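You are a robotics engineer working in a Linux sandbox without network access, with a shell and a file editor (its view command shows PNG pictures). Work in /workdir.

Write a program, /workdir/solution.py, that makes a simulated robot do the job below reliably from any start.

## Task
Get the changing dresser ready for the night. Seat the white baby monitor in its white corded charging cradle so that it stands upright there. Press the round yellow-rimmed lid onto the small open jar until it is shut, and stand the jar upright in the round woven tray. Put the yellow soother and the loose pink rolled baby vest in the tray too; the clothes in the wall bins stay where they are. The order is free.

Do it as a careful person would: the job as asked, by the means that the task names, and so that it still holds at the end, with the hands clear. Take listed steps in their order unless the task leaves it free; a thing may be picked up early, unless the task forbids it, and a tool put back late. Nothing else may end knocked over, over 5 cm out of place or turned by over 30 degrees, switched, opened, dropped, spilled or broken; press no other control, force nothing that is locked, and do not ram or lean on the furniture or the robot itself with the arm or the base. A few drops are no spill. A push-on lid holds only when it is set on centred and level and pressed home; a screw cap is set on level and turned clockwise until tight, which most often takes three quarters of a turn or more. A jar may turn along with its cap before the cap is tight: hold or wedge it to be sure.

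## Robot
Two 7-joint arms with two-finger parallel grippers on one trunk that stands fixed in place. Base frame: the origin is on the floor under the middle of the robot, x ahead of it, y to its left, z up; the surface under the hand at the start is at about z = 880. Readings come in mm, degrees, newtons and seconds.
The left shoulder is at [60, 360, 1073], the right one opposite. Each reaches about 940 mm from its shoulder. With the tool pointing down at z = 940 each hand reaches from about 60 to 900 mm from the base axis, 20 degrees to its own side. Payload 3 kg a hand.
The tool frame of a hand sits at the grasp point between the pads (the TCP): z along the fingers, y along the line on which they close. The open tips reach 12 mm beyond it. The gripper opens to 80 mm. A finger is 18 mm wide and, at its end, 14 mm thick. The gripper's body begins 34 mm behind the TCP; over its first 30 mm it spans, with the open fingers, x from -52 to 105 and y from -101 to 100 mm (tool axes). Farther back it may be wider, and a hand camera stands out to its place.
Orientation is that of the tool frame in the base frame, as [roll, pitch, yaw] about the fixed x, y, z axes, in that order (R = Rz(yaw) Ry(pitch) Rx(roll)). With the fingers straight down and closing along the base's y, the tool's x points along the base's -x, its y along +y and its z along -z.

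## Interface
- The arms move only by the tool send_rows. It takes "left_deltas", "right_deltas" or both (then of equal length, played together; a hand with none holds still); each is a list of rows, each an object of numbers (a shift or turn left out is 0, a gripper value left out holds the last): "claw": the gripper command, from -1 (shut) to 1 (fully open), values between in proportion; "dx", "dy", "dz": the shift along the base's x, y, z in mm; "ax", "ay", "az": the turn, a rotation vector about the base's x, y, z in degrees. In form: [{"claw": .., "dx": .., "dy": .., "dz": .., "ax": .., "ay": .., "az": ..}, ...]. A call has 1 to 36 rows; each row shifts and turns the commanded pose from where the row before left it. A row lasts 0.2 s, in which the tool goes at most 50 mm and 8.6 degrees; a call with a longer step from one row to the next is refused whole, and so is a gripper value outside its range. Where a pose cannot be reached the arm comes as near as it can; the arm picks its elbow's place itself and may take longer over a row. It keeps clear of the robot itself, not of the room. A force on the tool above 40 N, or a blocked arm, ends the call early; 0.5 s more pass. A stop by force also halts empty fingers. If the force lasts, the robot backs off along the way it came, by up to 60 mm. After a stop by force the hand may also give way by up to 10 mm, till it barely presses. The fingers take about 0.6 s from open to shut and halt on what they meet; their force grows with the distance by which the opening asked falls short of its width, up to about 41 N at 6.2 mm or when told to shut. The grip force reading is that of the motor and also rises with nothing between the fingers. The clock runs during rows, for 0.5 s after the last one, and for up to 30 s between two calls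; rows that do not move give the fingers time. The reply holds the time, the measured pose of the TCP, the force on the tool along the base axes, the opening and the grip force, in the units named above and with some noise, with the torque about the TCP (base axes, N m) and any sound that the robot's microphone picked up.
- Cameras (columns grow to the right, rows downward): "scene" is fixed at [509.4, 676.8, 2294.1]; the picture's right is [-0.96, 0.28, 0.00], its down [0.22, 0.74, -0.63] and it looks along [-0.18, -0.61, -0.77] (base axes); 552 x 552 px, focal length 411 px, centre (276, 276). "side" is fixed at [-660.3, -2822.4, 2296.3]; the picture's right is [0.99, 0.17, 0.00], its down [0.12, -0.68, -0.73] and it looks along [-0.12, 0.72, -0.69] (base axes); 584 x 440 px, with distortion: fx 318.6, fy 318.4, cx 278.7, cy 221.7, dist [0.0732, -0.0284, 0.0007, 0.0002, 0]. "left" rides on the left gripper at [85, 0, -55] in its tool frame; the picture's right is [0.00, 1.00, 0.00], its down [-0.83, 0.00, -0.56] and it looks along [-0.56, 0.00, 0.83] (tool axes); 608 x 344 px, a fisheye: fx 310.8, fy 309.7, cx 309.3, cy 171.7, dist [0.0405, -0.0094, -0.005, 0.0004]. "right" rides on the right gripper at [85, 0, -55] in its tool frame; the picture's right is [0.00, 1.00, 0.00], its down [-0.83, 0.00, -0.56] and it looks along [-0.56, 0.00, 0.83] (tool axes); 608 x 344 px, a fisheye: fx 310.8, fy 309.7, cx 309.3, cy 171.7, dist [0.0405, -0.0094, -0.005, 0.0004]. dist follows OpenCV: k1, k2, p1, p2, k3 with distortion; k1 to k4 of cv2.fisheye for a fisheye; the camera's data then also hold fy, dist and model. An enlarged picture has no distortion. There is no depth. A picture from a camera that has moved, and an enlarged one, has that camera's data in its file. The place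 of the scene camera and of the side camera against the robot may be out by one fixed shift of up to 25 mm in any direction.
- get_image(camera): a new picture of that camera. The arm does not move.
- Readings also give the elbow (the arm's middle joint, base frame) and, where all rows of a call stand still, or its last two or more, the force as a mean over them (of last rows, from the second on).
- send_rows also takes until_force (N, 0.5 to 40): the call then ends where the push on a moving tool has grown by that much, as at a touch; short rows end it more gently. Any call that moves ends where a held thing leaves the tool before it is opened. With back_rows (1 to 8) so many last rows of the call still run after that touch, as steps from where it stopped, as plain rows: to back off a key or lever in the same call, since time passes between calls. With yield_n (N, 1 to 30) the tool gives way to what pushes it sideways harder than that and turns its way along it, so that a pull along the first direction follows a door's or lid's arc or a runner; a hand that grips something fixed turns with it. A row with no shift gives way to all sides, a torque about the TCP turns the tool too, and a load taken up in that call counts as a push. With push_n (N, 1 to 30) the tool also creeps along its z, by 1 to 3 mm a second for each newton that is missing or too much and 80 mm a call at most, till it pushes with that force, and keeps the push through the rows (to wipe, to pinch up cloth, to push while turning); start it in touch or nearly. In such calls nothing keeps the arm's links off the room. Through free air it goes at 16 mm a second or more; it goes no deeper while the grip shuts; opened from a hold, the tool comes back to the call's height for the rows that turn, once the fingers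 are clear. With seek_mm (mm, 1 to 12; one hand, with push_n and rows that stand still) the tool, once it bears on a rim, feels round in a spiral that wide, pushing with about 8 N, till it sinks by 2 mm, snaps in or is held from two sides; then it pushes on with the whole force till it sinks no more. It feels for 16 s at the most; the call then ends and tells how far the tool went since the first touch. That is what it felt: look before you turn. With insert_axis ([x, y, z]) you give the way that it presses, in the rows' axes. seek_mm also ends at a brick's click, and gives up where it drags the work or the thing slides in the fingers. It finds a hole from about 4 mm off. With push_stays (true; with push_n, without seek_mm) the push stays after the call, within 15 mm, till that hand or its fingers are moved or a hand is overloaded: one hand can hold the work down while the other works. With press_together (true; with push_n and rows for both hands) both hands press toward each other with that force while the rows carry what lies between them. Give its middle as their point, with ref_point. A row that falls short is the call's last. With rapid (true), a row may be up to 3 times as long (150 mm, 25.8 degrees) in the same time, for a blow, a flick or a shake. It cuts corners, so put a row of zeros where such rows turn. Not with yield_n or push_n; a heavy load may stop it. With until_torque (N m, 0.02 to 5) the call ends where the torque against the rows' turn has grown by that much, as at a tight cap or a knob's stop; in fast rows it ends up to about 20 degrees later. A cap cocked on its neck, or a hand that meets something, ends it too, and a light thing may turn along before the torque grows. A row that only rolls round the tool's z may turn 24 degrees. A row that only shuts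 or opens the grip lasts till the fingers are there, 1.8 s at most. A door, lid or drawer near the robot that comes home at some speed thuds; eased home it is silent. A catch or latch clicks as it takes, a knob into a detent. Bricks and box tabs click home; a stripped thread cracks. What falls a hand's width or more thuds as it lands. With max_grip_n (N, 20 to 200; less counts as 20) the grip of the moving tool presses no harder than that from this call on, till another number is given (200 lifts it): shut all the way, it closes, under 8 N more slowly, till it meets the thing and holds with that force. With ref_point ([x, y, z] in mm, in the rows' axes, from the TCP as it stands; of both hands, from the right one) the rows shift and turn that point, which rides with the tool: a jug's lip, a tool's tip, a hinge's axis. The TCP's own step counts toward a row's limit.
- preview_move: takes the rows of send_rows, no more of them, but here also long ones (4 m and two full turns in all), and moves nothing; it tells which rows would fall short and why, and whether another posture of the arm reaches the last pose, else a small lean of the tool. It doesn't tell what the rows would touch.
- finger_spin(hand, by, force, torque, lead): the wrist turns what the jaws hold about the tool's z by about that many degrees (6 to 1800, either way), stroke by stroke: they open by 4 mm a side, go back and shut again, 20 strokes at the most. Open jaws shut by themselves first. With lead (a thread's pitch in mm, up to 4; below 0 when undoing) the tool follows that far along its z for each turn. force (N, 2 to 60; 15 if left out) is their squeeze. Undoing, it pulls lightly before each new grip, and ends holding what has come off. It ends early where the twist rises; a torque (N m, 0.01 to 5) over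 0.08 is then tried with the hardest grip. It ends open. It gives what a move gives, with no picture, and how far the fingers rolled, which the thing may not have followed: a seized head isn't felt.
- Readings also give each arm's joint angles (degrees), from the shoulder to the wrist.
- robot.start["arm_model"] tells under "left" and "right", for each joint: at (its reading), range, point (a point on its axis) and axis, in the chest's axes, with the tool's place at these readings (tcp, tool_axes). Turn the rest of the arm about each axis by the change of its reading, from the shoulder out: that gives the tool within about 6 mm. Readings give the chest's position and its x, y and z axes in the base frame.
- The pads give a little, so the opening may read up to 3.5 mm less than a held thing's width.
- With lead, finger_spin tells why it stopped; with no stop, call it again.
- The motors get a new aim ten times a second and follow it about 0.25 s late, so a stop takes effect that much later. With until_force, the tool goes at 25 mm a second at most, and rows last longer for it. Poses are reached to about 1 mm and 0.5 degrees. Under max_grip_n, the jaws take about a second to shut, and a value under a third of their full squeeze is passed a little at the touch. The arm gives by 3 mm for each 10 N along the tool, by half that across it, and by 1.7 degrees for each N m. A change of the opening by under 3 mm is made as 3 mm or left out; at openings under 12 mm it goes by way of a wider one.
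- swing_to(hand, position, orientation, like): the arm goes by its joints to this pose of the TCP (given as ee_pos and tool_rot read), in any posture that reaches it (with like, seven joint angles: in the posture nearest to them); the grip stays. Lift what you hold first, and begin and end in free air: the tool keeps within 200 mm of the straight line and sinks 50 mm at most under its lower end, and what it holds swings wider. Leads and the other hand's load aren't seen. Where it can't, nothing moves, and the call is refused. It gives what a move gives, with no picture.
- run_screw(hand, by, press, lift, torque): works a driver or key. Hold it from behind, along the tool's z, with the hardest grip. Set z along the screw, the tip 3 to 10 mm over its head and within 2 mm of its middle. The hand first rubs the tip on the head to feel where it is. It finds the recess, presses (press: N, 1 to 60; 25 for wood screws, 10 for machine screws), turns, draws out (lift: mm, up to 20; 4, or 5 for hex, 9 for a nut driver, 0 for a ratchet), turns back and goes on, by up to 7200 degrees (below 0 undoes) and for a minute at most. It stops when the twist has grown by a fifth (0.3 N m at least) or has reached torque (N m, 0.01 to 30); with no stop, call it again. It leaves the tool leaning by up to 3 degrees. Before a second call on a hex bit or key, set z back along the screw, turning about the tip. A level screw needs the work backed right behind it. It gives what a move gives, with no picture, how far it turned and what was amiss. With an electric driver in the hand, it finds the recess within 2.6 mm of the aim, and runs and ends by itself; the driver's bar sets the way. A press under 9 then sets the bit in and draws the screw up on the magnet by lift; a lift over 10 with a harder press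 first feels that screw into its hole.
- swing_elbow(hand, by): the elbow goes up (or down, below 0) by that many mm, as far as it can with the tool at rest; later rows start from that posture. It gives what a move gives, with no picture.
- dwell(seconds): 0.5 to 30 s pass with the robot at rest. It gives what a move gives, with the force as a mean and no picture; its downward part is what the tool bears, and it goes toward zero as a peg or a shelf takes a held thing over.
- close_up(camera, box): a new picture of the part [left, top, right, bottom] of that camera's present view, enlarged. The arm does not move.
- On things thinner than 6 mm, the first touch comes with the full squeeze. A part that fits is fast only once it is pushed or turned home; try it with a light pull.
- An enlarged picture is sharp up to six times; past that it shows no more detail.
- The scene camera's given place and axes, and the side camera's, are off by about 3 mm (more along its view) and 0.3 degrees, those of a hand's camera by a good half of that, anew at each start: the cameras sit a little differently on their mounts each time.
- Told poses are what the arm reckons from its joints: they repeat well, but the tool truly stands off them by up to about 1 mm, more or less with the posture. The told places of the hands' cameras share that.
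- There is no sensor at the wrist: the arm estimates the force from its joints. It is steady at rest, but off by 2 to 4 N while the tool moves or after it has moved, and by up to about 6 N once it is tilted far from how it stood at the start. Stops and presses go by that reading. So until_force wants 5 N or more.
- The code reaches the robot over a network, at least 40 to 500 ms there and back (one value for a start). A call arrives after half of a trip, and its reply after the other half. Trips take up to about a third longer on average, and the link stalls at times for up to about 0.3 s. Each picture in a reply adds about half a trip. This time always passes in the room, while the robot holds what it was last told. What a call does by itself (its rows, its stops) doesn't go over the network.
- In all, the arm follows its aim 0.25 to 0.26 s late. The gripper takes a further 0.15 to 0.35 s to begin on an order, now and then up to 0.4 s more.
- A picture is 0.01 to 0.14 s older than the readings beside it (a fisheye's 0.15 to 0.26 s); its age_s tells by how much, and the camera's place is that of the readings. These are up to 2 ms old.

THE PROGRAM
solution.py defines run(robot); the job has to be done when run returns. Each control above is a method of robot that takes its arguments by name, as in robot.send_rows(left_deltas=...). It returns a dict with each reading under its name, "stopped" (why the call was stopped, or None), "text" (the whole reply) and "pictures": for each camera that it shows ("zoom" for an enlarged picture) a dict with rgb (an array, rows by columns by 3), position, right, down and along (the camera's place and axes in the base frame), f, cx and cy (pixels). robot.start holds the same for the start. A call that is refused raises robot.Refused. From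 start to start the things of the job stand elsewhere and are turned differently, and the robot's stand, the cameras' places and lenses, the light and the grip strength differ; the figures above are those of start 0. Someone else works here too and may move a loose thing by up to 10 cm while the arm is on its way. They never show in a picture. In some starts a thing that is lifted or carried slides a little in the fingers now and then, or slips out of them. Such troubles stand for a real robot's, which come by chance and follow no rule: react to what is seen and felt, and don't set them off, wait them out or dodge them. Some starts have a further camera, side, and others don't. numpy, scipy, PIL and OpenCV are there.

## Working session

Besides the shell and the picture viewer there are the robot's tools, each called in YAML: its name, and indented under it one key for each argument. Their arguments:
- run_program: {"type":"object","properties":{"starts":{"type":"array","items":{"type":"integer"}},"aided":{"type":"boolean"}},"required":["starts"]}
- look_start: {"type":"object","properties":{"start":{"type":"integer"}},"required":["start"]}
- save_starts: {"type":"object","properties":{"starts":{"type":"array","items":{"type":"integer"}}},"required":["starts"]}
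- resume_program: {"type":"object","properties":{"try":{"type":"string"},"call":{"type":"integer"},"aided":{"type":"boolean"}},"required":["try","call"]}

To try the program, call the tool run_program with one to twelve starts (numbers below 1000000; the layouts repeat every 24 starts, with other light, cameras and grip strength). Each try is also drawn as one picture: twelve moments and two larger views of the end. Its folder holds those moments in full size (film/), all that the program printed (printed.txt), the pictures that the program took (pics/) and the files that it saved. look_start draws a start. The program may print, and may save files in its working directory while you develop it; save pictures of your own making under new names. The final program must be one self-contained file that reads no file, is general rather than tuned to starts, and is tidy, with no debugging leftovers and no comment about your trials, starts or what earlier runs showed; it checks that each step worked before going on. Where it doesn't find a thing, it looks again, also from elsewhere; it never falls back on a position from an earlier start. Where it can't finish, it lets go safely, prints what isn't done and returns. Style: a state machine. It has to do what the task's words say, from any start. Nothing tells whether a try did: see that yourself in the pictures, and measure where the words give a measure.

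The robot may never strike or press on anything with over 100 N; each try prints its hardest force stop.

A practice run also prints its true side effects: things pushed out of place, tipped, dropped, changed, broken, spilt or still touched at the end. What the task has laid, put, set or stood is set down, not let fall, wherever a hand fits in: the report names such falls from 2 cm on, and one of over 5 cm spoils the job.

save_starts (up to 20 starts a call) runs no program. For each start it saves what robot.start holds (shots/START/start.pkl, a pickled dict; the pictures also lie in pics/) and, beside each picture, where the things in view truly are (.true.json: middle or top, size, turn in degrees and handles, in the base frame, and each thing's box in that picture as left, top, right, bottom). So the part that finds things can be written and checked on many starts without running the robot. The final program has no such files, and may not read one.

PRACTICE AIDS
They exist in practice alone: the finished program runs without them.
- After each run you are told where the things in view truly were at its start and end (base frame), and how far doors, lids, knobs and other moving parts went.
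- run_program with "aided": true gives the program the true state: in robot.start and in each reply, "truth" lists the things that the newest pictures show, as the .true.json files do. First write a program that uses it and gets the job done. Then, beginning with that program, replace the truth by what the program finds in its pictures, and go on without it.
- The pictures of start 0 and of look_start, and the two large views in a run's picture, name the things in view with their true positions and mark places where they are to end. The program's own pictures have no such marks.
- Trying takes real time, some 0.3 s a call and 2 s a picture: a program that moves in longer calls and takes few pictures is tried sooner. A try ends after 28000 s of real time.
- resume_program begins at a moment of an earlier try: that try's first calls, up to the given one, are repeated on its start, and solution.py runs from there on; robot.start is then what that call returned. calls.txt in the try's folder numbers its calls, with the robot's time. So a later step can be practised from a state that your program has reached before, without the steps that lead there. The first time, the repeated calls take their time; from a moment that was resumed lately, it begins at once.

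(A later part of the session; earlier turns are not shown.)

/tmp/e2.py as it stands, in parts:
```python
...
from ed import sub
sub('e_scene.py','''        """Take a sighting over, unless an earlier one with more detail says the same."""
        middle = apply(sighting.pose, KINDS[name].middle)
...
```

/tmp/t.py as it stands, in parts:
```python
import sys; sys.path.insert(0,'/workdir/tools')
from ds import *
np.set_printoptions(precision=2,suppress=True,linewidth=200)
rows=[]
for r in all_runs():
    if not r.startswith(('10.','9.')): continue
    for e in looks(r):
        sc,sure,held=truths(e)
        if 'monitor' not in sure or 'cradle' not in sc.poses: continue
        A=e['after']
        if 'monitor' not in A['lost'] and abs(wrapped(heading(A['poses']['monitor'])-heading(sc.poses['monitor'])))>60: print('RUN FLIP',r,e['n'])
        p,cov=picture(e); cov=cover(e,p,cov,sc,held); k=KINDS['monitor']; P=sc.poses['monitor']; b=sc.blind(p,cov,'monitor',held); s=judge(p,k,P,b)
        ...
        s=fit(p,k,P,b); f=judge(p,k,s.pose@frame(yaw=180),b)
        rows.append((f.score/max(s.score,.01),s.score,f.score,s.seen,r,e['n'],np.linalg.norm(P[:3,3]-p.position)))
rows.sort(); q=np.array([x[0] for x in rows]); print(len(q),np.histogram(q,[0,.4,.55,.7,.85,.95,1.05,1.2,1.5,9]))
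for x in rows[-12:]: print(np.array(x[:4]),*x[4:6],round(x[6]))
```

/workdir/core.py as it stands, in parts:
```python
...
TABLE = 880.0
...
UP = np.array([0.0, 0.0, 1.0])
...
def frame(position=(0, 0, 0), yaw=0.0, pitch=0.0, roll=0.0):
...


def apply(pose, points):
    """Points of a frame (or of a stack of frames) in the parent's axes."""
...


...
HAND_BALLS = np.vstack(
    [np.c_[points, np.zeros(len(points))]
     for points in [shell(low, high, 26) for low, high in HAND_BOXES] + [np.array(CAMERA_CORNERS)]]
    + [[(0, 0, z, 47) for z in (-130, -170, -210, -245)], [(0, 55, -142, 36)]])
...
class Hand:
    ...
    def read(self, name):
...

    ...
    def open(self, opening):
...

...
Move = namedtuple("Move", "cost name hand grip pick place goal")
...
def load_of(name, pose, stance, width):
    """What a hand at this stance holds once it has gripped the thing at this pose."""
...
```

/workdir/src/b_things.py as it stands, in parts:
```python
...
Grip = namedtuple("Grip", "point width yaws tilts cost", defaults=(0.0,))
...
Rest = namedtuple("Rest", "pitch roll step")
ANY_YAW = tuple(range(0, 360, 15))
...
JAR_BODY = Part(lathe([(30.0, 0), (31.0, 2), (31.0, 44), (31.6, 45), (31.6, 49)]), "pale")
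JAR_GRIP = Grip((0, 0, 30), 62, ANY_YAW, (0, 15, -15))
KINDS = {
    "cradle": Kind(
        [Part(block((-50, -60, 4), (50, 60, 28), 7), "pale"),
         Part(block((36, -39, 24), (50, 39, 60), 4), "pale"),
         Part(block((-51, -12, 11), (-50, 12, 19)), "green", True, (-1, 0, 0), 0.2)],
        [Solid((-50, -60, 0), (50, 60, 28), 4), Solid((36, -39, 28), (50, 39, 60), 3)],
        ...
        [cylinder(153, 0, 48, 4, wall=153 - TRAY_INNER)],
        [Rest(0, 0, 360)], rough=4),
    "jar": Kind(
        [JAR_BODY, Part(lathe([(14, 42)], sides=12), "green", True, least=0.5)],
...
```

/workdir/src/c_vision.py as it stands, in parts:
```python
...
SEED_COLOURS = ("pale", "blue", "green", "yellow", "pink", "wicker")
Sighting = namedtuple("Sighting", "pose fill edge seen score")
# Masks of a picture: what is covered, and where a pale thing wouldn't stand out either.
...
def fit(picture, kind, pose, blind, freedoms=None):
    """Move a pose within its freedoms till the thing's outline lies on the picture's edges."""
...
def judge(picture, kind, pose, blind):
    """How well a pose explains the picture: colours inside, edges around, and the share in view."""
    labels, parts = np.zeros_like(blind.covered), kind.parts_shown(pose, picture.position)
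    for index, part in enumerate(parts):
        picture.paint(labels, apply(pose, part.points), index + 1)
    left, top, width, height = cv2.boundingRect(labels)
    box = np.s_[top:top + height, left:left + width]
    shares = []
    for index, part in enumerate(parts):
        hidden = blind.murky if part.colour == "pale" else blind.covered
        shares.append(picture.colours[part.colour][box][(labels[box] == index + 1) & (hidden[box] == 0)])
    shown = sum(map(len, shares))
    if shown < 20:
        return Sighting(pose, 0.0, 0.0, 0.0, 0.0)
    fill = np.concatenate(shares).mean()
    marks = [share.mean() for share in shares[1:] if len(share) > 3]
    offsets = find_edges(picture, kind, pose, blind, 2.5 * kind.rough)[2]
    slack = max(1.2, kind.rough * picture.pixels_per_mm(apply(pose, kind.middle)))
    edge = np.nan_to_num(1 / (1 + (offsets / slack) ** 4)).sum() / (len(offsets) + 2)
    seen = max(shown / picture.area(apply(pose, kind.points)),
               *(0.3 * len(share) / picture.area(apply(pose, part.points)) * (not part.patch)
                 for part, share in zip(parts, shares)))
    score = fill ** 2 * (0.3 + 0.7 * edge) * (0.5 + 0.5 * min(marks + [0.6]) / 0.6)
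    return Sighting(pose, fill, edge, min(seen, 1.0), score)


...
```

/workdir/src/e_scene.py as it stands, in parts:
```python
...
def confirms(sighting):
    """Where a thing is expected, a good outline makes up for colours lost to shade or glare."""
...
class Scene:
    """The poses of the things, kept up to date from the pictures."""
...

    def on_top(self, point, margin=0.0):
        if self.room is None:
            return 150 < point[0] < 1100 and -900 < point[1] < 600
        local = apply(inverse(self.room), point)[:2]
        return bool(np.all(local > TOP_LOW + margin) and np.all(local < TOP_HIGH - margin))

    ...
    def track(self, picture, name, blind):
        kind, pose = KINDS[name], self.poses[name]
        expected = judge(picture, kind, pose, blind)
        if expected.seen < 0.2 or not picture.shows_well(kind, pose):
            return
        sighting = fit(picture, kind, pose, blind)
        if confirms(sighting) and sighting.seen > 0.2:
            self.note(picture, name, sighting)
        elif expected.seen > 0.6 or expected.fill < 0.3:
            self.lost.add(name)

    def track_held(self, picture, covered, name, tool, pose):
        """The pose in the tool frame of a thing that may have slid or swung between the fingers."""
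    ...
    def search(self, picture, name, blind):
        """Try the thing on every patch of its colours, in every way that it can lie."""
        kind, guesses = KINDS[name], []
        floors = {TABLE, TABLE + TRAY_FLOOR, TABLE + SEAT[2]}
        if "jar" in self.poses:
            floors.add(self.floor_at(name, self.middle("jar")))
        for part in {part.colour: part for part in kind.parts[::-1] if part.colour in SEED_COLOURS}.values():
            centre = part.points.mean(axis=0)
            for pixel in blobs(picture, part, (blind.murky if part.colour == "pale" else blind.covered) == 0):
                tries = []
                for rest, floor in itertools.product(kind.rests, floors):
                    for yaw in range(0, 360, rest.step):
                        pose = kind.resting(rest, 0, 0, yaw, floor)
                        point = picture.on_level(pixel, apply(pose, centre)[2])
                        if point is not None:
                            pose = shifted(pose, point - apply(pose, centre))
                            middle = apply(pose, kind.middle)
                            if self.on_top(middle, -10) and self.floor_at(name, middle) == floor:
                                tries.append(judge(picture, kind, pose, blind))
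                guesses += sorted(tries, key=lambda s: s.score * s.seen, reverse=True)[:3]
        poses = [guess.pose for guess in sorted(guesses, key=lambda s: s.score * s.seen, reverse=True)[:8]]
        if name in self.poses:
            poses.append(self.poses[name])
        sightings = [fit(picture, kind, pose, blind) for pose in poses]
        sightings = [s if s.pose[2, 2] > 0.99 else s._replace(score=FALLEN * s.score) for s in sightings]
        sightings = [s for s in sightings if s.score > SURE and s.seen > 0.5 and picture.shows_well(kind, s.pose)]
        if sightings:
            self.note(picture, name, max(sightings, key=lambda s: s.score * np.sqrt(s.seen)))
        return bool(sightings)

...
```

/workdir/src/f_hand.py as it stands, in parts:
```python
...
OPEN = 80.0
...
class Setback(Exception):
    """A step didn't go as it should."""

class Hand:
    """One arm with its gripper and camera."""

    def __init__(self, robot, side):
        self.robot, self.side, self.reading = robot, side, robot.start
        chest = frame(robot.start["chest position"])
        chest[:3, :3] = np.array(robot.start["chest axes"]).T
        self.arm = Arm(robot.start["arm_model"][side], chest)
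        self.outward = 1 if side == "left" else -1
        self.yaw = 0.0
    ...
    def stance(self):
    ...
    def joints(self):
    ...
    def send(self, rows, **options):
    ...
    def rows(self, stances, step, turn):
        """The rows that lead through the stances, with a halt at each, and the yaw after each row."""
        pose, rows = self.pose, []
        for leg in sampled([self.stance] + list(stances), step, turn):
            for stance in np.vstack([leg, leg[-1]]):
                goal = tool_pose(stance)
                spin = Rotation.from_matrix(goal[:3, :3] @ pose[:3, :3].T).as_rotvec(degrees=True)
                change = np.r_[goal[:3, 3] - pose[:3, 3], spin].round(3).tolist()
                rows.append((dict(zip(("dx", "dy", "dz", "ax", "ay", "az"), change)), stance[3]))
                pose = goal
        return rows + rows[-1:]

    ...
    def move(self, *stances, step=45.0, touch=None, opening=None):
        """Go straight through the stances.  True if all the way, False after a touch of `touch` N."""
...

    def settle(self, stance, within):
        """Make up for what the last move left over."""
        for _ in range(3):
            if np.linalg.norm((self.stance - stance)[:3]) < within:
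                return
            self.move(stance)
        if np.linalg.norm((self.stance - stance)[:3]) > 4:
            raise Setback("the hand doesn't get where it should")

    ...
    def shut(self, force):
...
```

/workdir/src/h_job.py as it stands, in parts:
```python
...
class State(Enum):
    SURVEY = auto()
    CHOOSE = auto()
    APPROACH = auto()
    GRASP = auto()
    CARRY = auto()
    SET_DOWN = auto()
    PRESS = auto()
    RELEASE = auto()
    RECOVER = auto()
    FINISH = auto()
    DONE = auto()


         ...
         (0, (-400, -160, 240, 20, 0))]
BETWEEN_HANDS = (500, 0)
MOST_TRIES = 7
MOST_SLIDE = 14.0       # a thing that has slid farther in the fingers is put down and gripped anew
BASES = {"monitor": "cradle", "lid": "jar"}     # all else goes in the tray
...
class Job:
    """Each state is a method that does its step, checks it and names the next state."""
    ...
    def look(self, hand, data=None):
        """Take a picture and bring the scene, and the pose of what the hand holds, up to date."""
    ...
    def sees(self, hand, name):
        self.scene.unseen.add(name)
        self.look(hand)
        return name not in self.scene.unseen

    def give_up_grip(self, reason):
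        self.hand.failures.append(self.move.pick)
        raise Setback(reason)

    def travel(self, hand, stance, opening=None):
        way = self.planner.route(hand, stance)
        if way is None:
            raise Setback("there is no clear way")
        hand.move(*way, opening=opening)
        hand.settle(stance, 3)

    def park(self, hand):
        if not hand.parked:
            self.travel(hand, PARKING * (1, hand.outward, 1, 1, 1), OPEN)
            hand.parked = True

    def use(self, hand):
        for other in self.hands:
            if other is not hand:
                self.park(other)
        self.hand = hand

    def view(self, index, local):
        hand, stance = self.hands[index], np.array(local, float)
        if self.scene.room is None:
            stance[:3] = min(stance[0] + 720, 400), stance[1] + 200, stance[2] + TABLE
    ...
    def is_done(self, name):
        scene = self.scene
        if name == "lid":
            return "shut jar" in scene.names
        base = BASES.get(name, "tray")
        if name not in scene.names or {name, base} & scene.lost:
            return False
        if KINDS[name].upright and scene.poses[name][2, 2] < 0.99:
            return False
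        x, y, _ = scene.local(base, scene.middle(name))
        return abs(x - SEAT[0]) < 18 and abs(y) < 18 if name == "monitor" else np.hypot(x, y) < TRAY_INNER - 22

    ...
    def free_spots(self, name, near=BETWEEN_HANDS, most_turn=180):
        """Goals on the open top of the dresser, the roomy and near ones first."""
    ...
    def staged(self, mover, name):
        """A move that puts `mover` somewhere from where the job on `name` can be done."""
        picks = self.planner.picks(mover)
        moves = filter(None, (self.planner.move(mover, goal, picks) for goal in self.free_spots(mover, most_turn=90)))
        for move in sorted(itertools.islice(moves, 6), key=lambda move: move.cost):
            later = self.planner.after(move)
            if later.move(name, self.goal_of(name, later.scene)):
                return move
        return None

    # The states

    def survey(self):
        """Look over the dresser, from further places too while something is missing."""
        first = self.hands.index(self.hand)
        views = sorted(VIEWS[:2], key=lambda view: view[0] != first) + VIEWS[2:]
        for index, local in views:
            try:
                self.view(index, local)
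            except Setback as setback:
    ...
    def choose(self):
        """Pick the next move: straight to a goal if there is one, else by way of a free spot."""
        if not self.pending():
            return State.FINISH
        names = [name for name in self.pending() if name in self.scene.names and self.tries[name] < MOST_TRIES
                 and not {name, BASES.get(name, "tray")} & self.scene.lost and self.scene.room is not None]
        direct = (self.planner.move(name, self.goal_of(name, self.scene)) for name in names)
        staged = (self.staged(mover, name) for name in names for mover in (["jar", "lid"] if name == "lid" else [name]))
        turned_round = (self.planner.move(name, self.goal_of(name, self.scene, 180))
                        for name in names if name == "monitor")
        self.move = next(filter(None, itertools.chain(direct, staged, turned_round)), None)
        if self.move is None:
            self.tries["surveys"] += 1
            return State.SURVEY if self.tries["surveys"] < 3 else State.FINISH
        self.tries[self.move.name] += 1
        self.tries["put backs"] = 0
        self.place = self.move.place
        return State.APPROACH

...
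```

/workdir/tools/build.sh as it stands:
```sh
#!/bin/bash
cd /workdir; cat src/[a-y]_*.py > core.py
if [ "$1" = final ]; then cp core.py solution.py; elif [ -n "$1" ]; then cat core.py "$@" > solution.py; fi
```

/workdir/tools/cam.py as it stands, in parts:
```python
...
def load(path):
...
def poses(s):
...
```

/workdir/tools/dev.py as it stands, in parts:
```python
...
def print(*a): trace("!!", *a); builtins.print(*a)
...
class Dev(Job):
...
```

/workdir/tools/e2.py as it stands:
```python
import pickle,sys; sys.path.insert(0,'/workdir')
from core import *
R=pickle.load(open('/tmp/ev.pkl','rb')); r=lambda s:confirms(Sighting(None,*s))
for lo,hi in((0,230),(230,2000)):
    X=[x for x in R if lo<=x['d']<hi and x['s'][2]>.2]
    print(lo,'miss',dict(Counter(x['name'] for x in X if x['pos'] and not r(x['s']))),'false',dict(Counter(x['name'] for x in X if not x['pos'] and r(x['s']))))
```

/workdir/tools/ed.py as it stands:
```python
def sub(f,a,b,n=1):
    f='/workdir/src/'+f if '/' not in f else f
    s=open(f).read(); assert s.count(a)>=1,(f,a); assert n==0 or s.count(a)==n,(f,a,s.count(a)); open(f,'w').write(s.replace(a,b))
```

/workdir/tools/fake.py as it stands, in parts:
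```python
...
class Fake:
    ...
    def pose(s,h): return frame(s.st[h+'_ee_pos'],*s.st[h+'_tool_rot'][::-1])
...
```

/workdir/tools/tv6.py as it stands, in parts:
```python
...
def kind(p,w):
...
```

```bash
cd /workdir && python3 - <<'E'
import sys; sys.path.insert(0,'tools')
from ed import sub
sub('c_vision.py','''Sighting = namedtuple("Sighting", "pose fill edge seen score")''','''# Shares from 0 to 1: of the thing's colours, its outline, itself in view, all in all, and of its small marks.
Sighting = namedtuple("Sighting", "pose fill edge seen score mark", defaults=(0.0,))''')
sub('c_vision.py','''min(seen, 1.0), score)''','''min(seen, 1.0), score, max(marks, default=0.0))''')
sub('e_scene.py','''        sighting = fit(picture, kind, pose, blind)
        if confirms(sighting) and sighting.seen > 0.2:
''','''        sighting = fit(picture, kind, pose, blind)
        if confirms(sighting) and sighting.seen > 0.2:
            if name == "monitor":       # only its aerial tells its front from its back
                other_way = judge(picture, kind, sighting.pose @ frame(yaw=180), blind)
                if other_way.mark > sighting.mark + 0.4:
                    sighting, self.doubt[name] = other_way, np.inf
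''')
E
cd tools; ./build.sh; sed -i 's/r(x\[.s.\])/r(x["s"][:4])/g' e2.py; python3 - <<'E'
s=open('/tmp/t.py').read()
s=s.replace("rows.append((f.score/max(s.score,.01),","rows.append((f.mark-s.mark,").replace("[0,.4,.55,.7,.85,.95,1.05,1.2,1.5,9]","[-1,-.8,-.6,-.4,-.2,-.05,.05,.2,.4,1]").replace("rows[-12:]","rows[-5:]")
open('/tmp/t.py','w').write(s)
E
OMP_NUM_THREADS=1 timeout 400 python3 /tmp/t.py; sed -n 120,135p ../runs/009_start36/calls.txt | cut -c1-100
```

```text
RUN FLIP 9.36 131
347 (array([ 56, 106,  39,  48,   1,  97,   0,   0,   0]), array([-1.  , -0.8 , -0.6 , -0.4 , -0.2 , -0.05,  0.05,  0.2 ,  0.4 ,  1.  ]))
[0.   0.98 0.98 0.57] 10.48 165 158
[0.   0.98 0.98 0.58] 9.41 167 160
[0.   0.98 0.98 0.48] 9.17 169 127
[0.   0.98 0.98 0.58] 10.17 218 162
[0.   0.48 0.43 0.81] 9.22 19 250
120 182.0 s send_rows
121 182.2 s get_image
122 182.6 s preview_move
123 185.3 s send_rows
124 185.4 s get_image
125 186.1 s preview_move
126 187.7 s send_rows
127 187.9 s get_image
128 191.0 s send_rows
129 192.5 s send_rows
130 194.6 s send_rows
131 194.7 s get_image
132 196.0 s preview_move
133 201.0 s send_rows
134 201.2 s get_image
135 201.9 s preview_move
```

```bash
cd /workdir && sed -i 's/other_way.mark > sighting.mark + 0.4/other_way.mark > sighting.mark + 0.25/' src/e_scene.py && cat > tools/shut.py <<'E'

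_init = Scene.__init__
def _shut(self):
    _init(self); self.names = [n for n in self.names if n not in ("jar", "lid")] + ["shut jar"]; self.lost = set(self.names)
Scene.__init__ = _shut
E
tools/build.sh tools/dev.py tools/shut.py; python3 -c "import solution"
```

```text
(no output)
```

resume_program:
  try: "009_start36"
  call: 133
  aided: true

```text
start 36: the program ran to its end; ended at 285 s after 62 calls; force stops 0; side effects: cradle was pushed out of place; picture: runs/011_start36/film.png
truly, at the start (base frame, mm): baby monitor middle [566.0, 27.0, 951.0], turned -75.0 degrees; monitor cradle seat top [717.0, 171.0, 908.0], turned -89.0 degrees; shaver charger middle [-1593.0, -2399.0, 875.0], turned 91.0 degrees; clay mask jar middle [568.0, 173.0, 905.0], turned -109.0 degrees; seagrass tray middle [674.0, -316.0, 904.0], turned -160.0 degrees; soother middle [393.0, -69.0, 895.0], turned 100.0 degrees; rolled baby vest middle [348.0, -227.0, 902.0], turned 64.0 degrees; week rack thursday bin middle [768.0, -319.0, 1194.0], turned to -0.0 degrees (shut 0.0, open 48.0); week rack monday bin middle [763.0, 77.0, 1194.0], turned to -0.0 degrees (shut 0.0, open 48.0); rolled baby vest middle [786.0, -291.0, 1178.0], turned -89.0 degrees; week rack wednesday bin middle [766.0, -187.0, 1194.0], turned to -0.0 degrees (shut 0.0, open 48.0); rolled baby leggings middle [786.0, -346.0, 1178.0], turned -89.0 degrees; rolled baby leggings middle [781.0, 50.0, 1178.0], turned -89.0 degrees; rolled baby leggings middle [785.0, -214.0, 1178.0], turned -89.0 degrees; week rack friday bin middle [769.0, -450.0, 1194.0], turned to -0.0 degrees (shut 0.0, open 48.0); rolled baby vest middle [787.0, -423.0, 1178.0], turned -89.0 degrees
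truly, at the end (base frame, mm): baby monitor middle [719.0, 131.0, 951.0], turned -88.0 degrees; monitor cradle seat top [788.0, 173.0, 908.0], turned -80.0 degrees; shaver charger middle [-1593.0, -2399.0, 875.0], turned 91.0 degrees; clay mask jar middle [658.0, -245.0, 911.0], turned -89.0 degrees; seagrass tray middle [674.0, -316.0, 904.0], turned -160.0 degrees; soother middle [658.0, -390.0, 901.0], turned 98.0 degrees; rolled baby vest middle [633.0, -316.0, 908.0], turned 79.0 degrees; rolled used nappy middle [407.0, -653.0, 905.0], turned 31.0 degrees; rolled used nappy middle [497.0, -652.0, 905.0], turned 1.0 degrees
truly, parts that move: week rack thursday bin turns from 0 (shut) to 48 (open) degrees: -0 at the start, -0 to -0 on the way, -0 at the end; week rack monday bin turns from 0 (shut) to 48 (open) degrees: -0 at the start, -0 to -0 on the way, -0 at the end; week rack wednesday bin turns from 0 (shut) to 48 (open) degrees: -0 at the start, -0 to -0 on the way, -0 at the end; week rack friday bin turns from 0 (shut) to 48 (open) degrees: -0 at the start, -0 to -0 on the way, -0 at the end; week rack tuesday bin turns from 0 (shut) to 48 (open) degrees: -0 at the start, -0 to -0 on the way, -0 at the end; changing dresser nappy drawer slides from 0 (shut) to 340 (open) mm: 0 at the start, 0 to 0 on the way, 0 at the end; week rack saturday bin turns from 0 (shut) to 48 (open) degrees: -0 at the start, -0 to -0 on the way, -0 at the end
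SURVEY: stopped in row 5 (right hand): the arm was blocked; the commanded pose is now the measured one
SURVEY: stopped in row 2 (right hand): the arm was blocked; the commanded pose is now the measured one
SURVEY: stopped in row 2 (right hand): the arm was blocked; the commanded pose is now the measured one
SURVEY: stopped in row 6 (left hand): the arm was blocked; the commanded pose is now the measured one
SURVEY: stopped in row 5 (right hand): the arm was blocked; the commanded pose is now the measured one
SURVEY: stopped in row 4 (right hand): the arm was blocked; the commanded pose is now the measured one
SURVEY: stopped in row 2 (right hand): the arm was blocked (hand on something outside); the commanded pose is now the measured one
SURVEY: stopped in row 6 (left hand): the arm was blocked; the commanded pose is now the measured one
Not done: the monitor isn't seated in its cradle
tries {'surveys': 3} pics 12 cpu 17
```

```bash
cd /workdir && python3 - <<'E'
import sys; sys.path.insert(0,'tools')
from ed import sub
sub('b_things.py','''        [Rest(0, 0, 360)],
        [JAR_GRIP, Grip((0, 0, 38), 63, ANY_YAW, (30,), 1.0)], upright=True),''','''        [Rest(0, 0, 360), Rest(90, 0, 30)],
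        [JAR_GRIP, Grip((0, 0, 38), 63, ANY_YAW, (30, 45), 1.0)], upright=True),''')
sub('b_things.py','''        [Rest(0, 0, 360)],
        [JAR_GRIP, Grip((0, 0, 47), 71, ANY_YAW, (30,), 1.5)], upright=True),''','''        [Rest(0, 0, 360), Rest(85, 0, 30)],
        [JAR_GRIP, Grip((0, 0, 47), 71, ANY_YAW, (30, 42), 1.5)], upright=True),''')
sub('b_things.py','''        [Rest(0, 0, 360)],
        [Grip((0, 0, 13.3), 71, ANY_YAW, (0,))], squeeze=35, upright=True),''','''        [Rest(0, 0, 360), Rest(180, 0, 360)],
        [LID_GRIP, Grip((0, 0, -3.8), 71, ANY_YAW, (180,))], squeeze=35, upright=True),''')
sub('b_things.py','''JAR_GRIP = ''','''LID_GRIP = Grip((0, 0, 13.3), 71, ANY_YAW, (0,))
JAR_GRIP = ''')
sub('e_scene.py','''        kind, guesses = KINDS[name], []
''','''        kind, guesses = KINDS[name], []
        rests = kind.rests if name in self.poses else kind.rests[:1]
''')
sub('e_scene.py','''itertools.product(kind.rests, floors)''','''itertools.product(rests, floors)''')
sub('e_scene.py','''    def on_top(self''','''    def has_fallen(self, name):
        return KINDS[name].upright and self.poses[name][2, 2] < 0.9

    def on_top(self''')
sub('f_hand.py','''    def settle(self''','''    def glide(self, shift=(0, 0, 0), turn=(0, 0, 0)):
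        """Shift and turn the tool in the base's axes, to where no stance leads."""
        stopped = self.send([row_of(np.r_[shift, turn] / 20)] * 20 + [row_of(np.zeros(6))] * 2)
        if stopped:
            raise Setback(stopped)

    def settle(self''')
sub('f_hand.py','''                change = np.r_[goal[:3, 3] - pose[:3, 3], spin].round(3).tolist()
                rows.append((dict(zip(("dx", "dy", "dz", "ax", "ay", "az"), change)), stance[3]))
''','''                rows.append((row_of(np.r_[goal[:3, 3] - pose[:3, 3], spin]), stance[3]))
''')
sub('f_hand.py','''class Hand:
''','''def row_of(change):
    return dict(zip(("dx", "dy", "dz", "ax", "ay", "az"), change.round(3).tolist()))


class Hand:
''')
sub('h_job.py','''    CARRY = auto()
''','''    HAND_OVER = auto()
    CARRY = auto()
''')
sub('h_job.py','''BETWEEN_HANDS = (500, 0)
''','''BETWEEN_HANDS = (500, 0)
FACING = np.array([400.0, 70.0, 1180.0, -90.0, 90.0])       # the left hand as it points at the right one
''')
sub('h_job.py','''        if name not in scene.names or {name, base} & scene.lost:
            return False
        if KINDS[name].upright and scene.poses[name][2, 2] < 0.99:
            return False
''','''        if name not in scene.names or {name, base} & scene.lost or scene.has_fallen(name):
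            return False
''')
sub('h_job.py','''    # The states
''','''    def righting(self, name):
        """A move that stands a fallen thing up on the open top, or picks up the upturned lid."""
        picks = self.planner.picks(name)
        if name == "lid":
            moves = (Move(pick.cost, name, hand, grip, pick.stance, pick.stance, None) for hand, grip, pick in picks)
        else:
            moves = (self.planner.move(name, goal, picks) for goal in self.free_spots(name))
        return next(filter(None, moves), None)

    # The states
''')
s=open('src/h_job.py').read()
a=s.index('        names = [name for name in self.pending() if name in self.scene.names and'); b=s.index('        direct = (')
s=s[:a]+'''        known = [name for name in self.scene.names if name not in self.scene.lost and self.scene.room is not None]
        fallen = [name for name in known if self.scene.has_fallen(name)]
        names = [name for name in self.pending() if self.tries[name] < MOST_TRIES
                 and {name, BASES.get(name, "tray")} <= set(known) - set(fallen)]
        righting = (self.righting(name) for name in fallen if self.tries[name] < MOST_TRIES)
'''+s[b:]
s=s.replace('itertools.chain(direct, staged, turned_round)','itertools.chain(righting, direct, staged, turned_round)')
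s=s.replace('''        self.look(hand)
        return State.CARRY

    def carry(''','''        self.look(hand)
        return State.CARRY if self.move.goal else State.HAND_OVER

    def hand_over(self):
        """Hold the upturned lid out to the other hand, which takes it by its top, crosswise."""
        giver, taker = sorted(self.hands, key=lambda hand: hand is not self.hand)
        for hand in (giver, taker):
            self.travel(hand, FACING * (1, hand.outward, 1, hand.outward, 1))
        gap = apply(giver.pose @ giver.load.pose, LID_GRIP.point) - taker.pose[:3, 3]
        start, quarter = taker.pose[:3, 3], np.array([0, 90 * np.sign(taker.joints[6] * taker.outward), 0])
        taker.glide(gap / 2, quarter)
        try:
            taker.glide(gap / 2)
            taker.shut(KINDS["lid"].squeeze)
            if abs(taker.opening - LID_GRIP.width) < 4:
                giver.open(OPEN)
                taker.load = load_of("lid", np.eye(4), (*LID_GRIP.point, 0, 0), LID_GRIP.width)
                self.hand, self.move = taker, self.move._replace(hand=taker, grip=LID_GRIP)
            else:
                taker.open(OPEN)
        finally:
            taker.glide(start - taker.pose[:3, 3])
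            taker.glide(turn=-quarter)
        self.use(self.hand)
        self.travel(self.hand, np.array([400, 100 * self.hand.outward, TABLE + 200, 0, 0]))
        return State.RECOVER

    def carry(''')
s=s.replace('''        """Pick the next move: straight to a goal if there is one, else by way of a free spot."""''','''        """Pick the next move: stand up what has fallen, go straight to a goal, or by way of a free spot."""''')
open('src/h_job.py','w').write(s)
E
cat > tools/drop.py <<'E'

# ---- practice only: let one thing fall on purpose, then stop once it is done
import os
START = int(os.getcwd().split("start")[-1]) if "start" in os.getcwd() else 0
CASES = [("monitor", 25, 40, 0), ("monitor", 25, -40, 0), ("monitor", 25, 0, 25), ("monitor", 25, 0, -25),
         ("lid", 30, -100, 0), ("lid", 30, -100, 0), ("shut jar", 30, -65, 0), ("shut jar", 30, -65, 0),
         ("soother", 40, -80, 0), ("soother", 50, 0, 80), ("jar", 30, -65, 0), ("vest", 50, 0, 60)]
WHAT, HIGH, TILT, ROLL = CASES[START % 12]
if WHAT == "lid": TILT = -125; HIGH = 70
_carry, _pending, _choose = Dev.carry, Job.pending, Dev.choose
def carry(self):
    hand = self.hand
    if hand.load.name == WHAT and not self.tries["dropped"]:
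        self.tries["dropped"] = 1
        spot = self.free_spots(WHAT)[0].spots[0]; st = hand.stance.copy(); st[2] += 130; hand.move(st); st[:2] = spot[:2]
        if WHAT != "monitor": st[3] = 90 * hand.outward
        hand.move(st)
        st[4] += TILT; hand.move(st)
        P = hand.pose; hand.glide(turn=ROLL * np.cross(P[:3, 1], UP))
        low = min(hand.underside - HIGH / 2, (apply(hand.pose, HAND_BALLS[:, :3])[:, 2] - HAND_BALLS[:, 3]).min() - 12)
        hand.glide((0, 0, TABLE - low)); hand.open(OPEN); hand.glide((0, 0, 130)); hand.glide(turn=-ROLL * np.cross(P[:3, 1], UP))
        st = hand.stance; st[4] = 0; hand.move(st)
        self.scene.lost.add(WHAT); print("dropped", WHAT)
        return State.SURVEY
    return _carry(self)
def pending(self):
    keep = {"shut jar": ("lid", "shut jar"), "jar": ("lid",)}.get(WHAT, (WHAT,))
    return [n for n in _pending(self) if n in keep]
def choose(self):
    if WHAT == "jar" and not self.tries["dropped"]:
        self.move = self.staged("jar", "lid"); self.place = self.move.place; return State.APPROACH
    return _choose(self)
Dev.carry, Dev.pending, Dev.choose = carry, pending, choose
E
tools/build.sh tools/dev.py tools/drop.py; python3 -c "import solution"; cd tools; OMP_NUM_THREADS=1 timeout 200 python3 fake.py 2 | cut -c1-100
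```

```text
start 2
  lid      left   cost 1.2 w71 [355  68 893  15   0] -> [567  52 936  -5   0]  0.2s [ 26 -29  11 124
  vest     right  cost 4.6 w48 [ 329 -323  904   95   30] -> [ 669 -248  910   35   30]  2.3s [  1 -
  soother  right  cost 3.9 w16 [ 360 -124  901    3    0] -> [ 586 -331  907   23    0]  3.3s [  9 -
  shut jar right  cost 1.7 w62 [567  52 910   1   0] -> [ 569 -246  916  -19    0]  0.9s [ -1 -53   
  monitor  left   cost 5.8 w34 [ 460  188  976 -137   30] -> [ 704  102 1004  -96   30]  0.2s [  4 -
  sim 176s calls 84 pics 60 cpu 14
```

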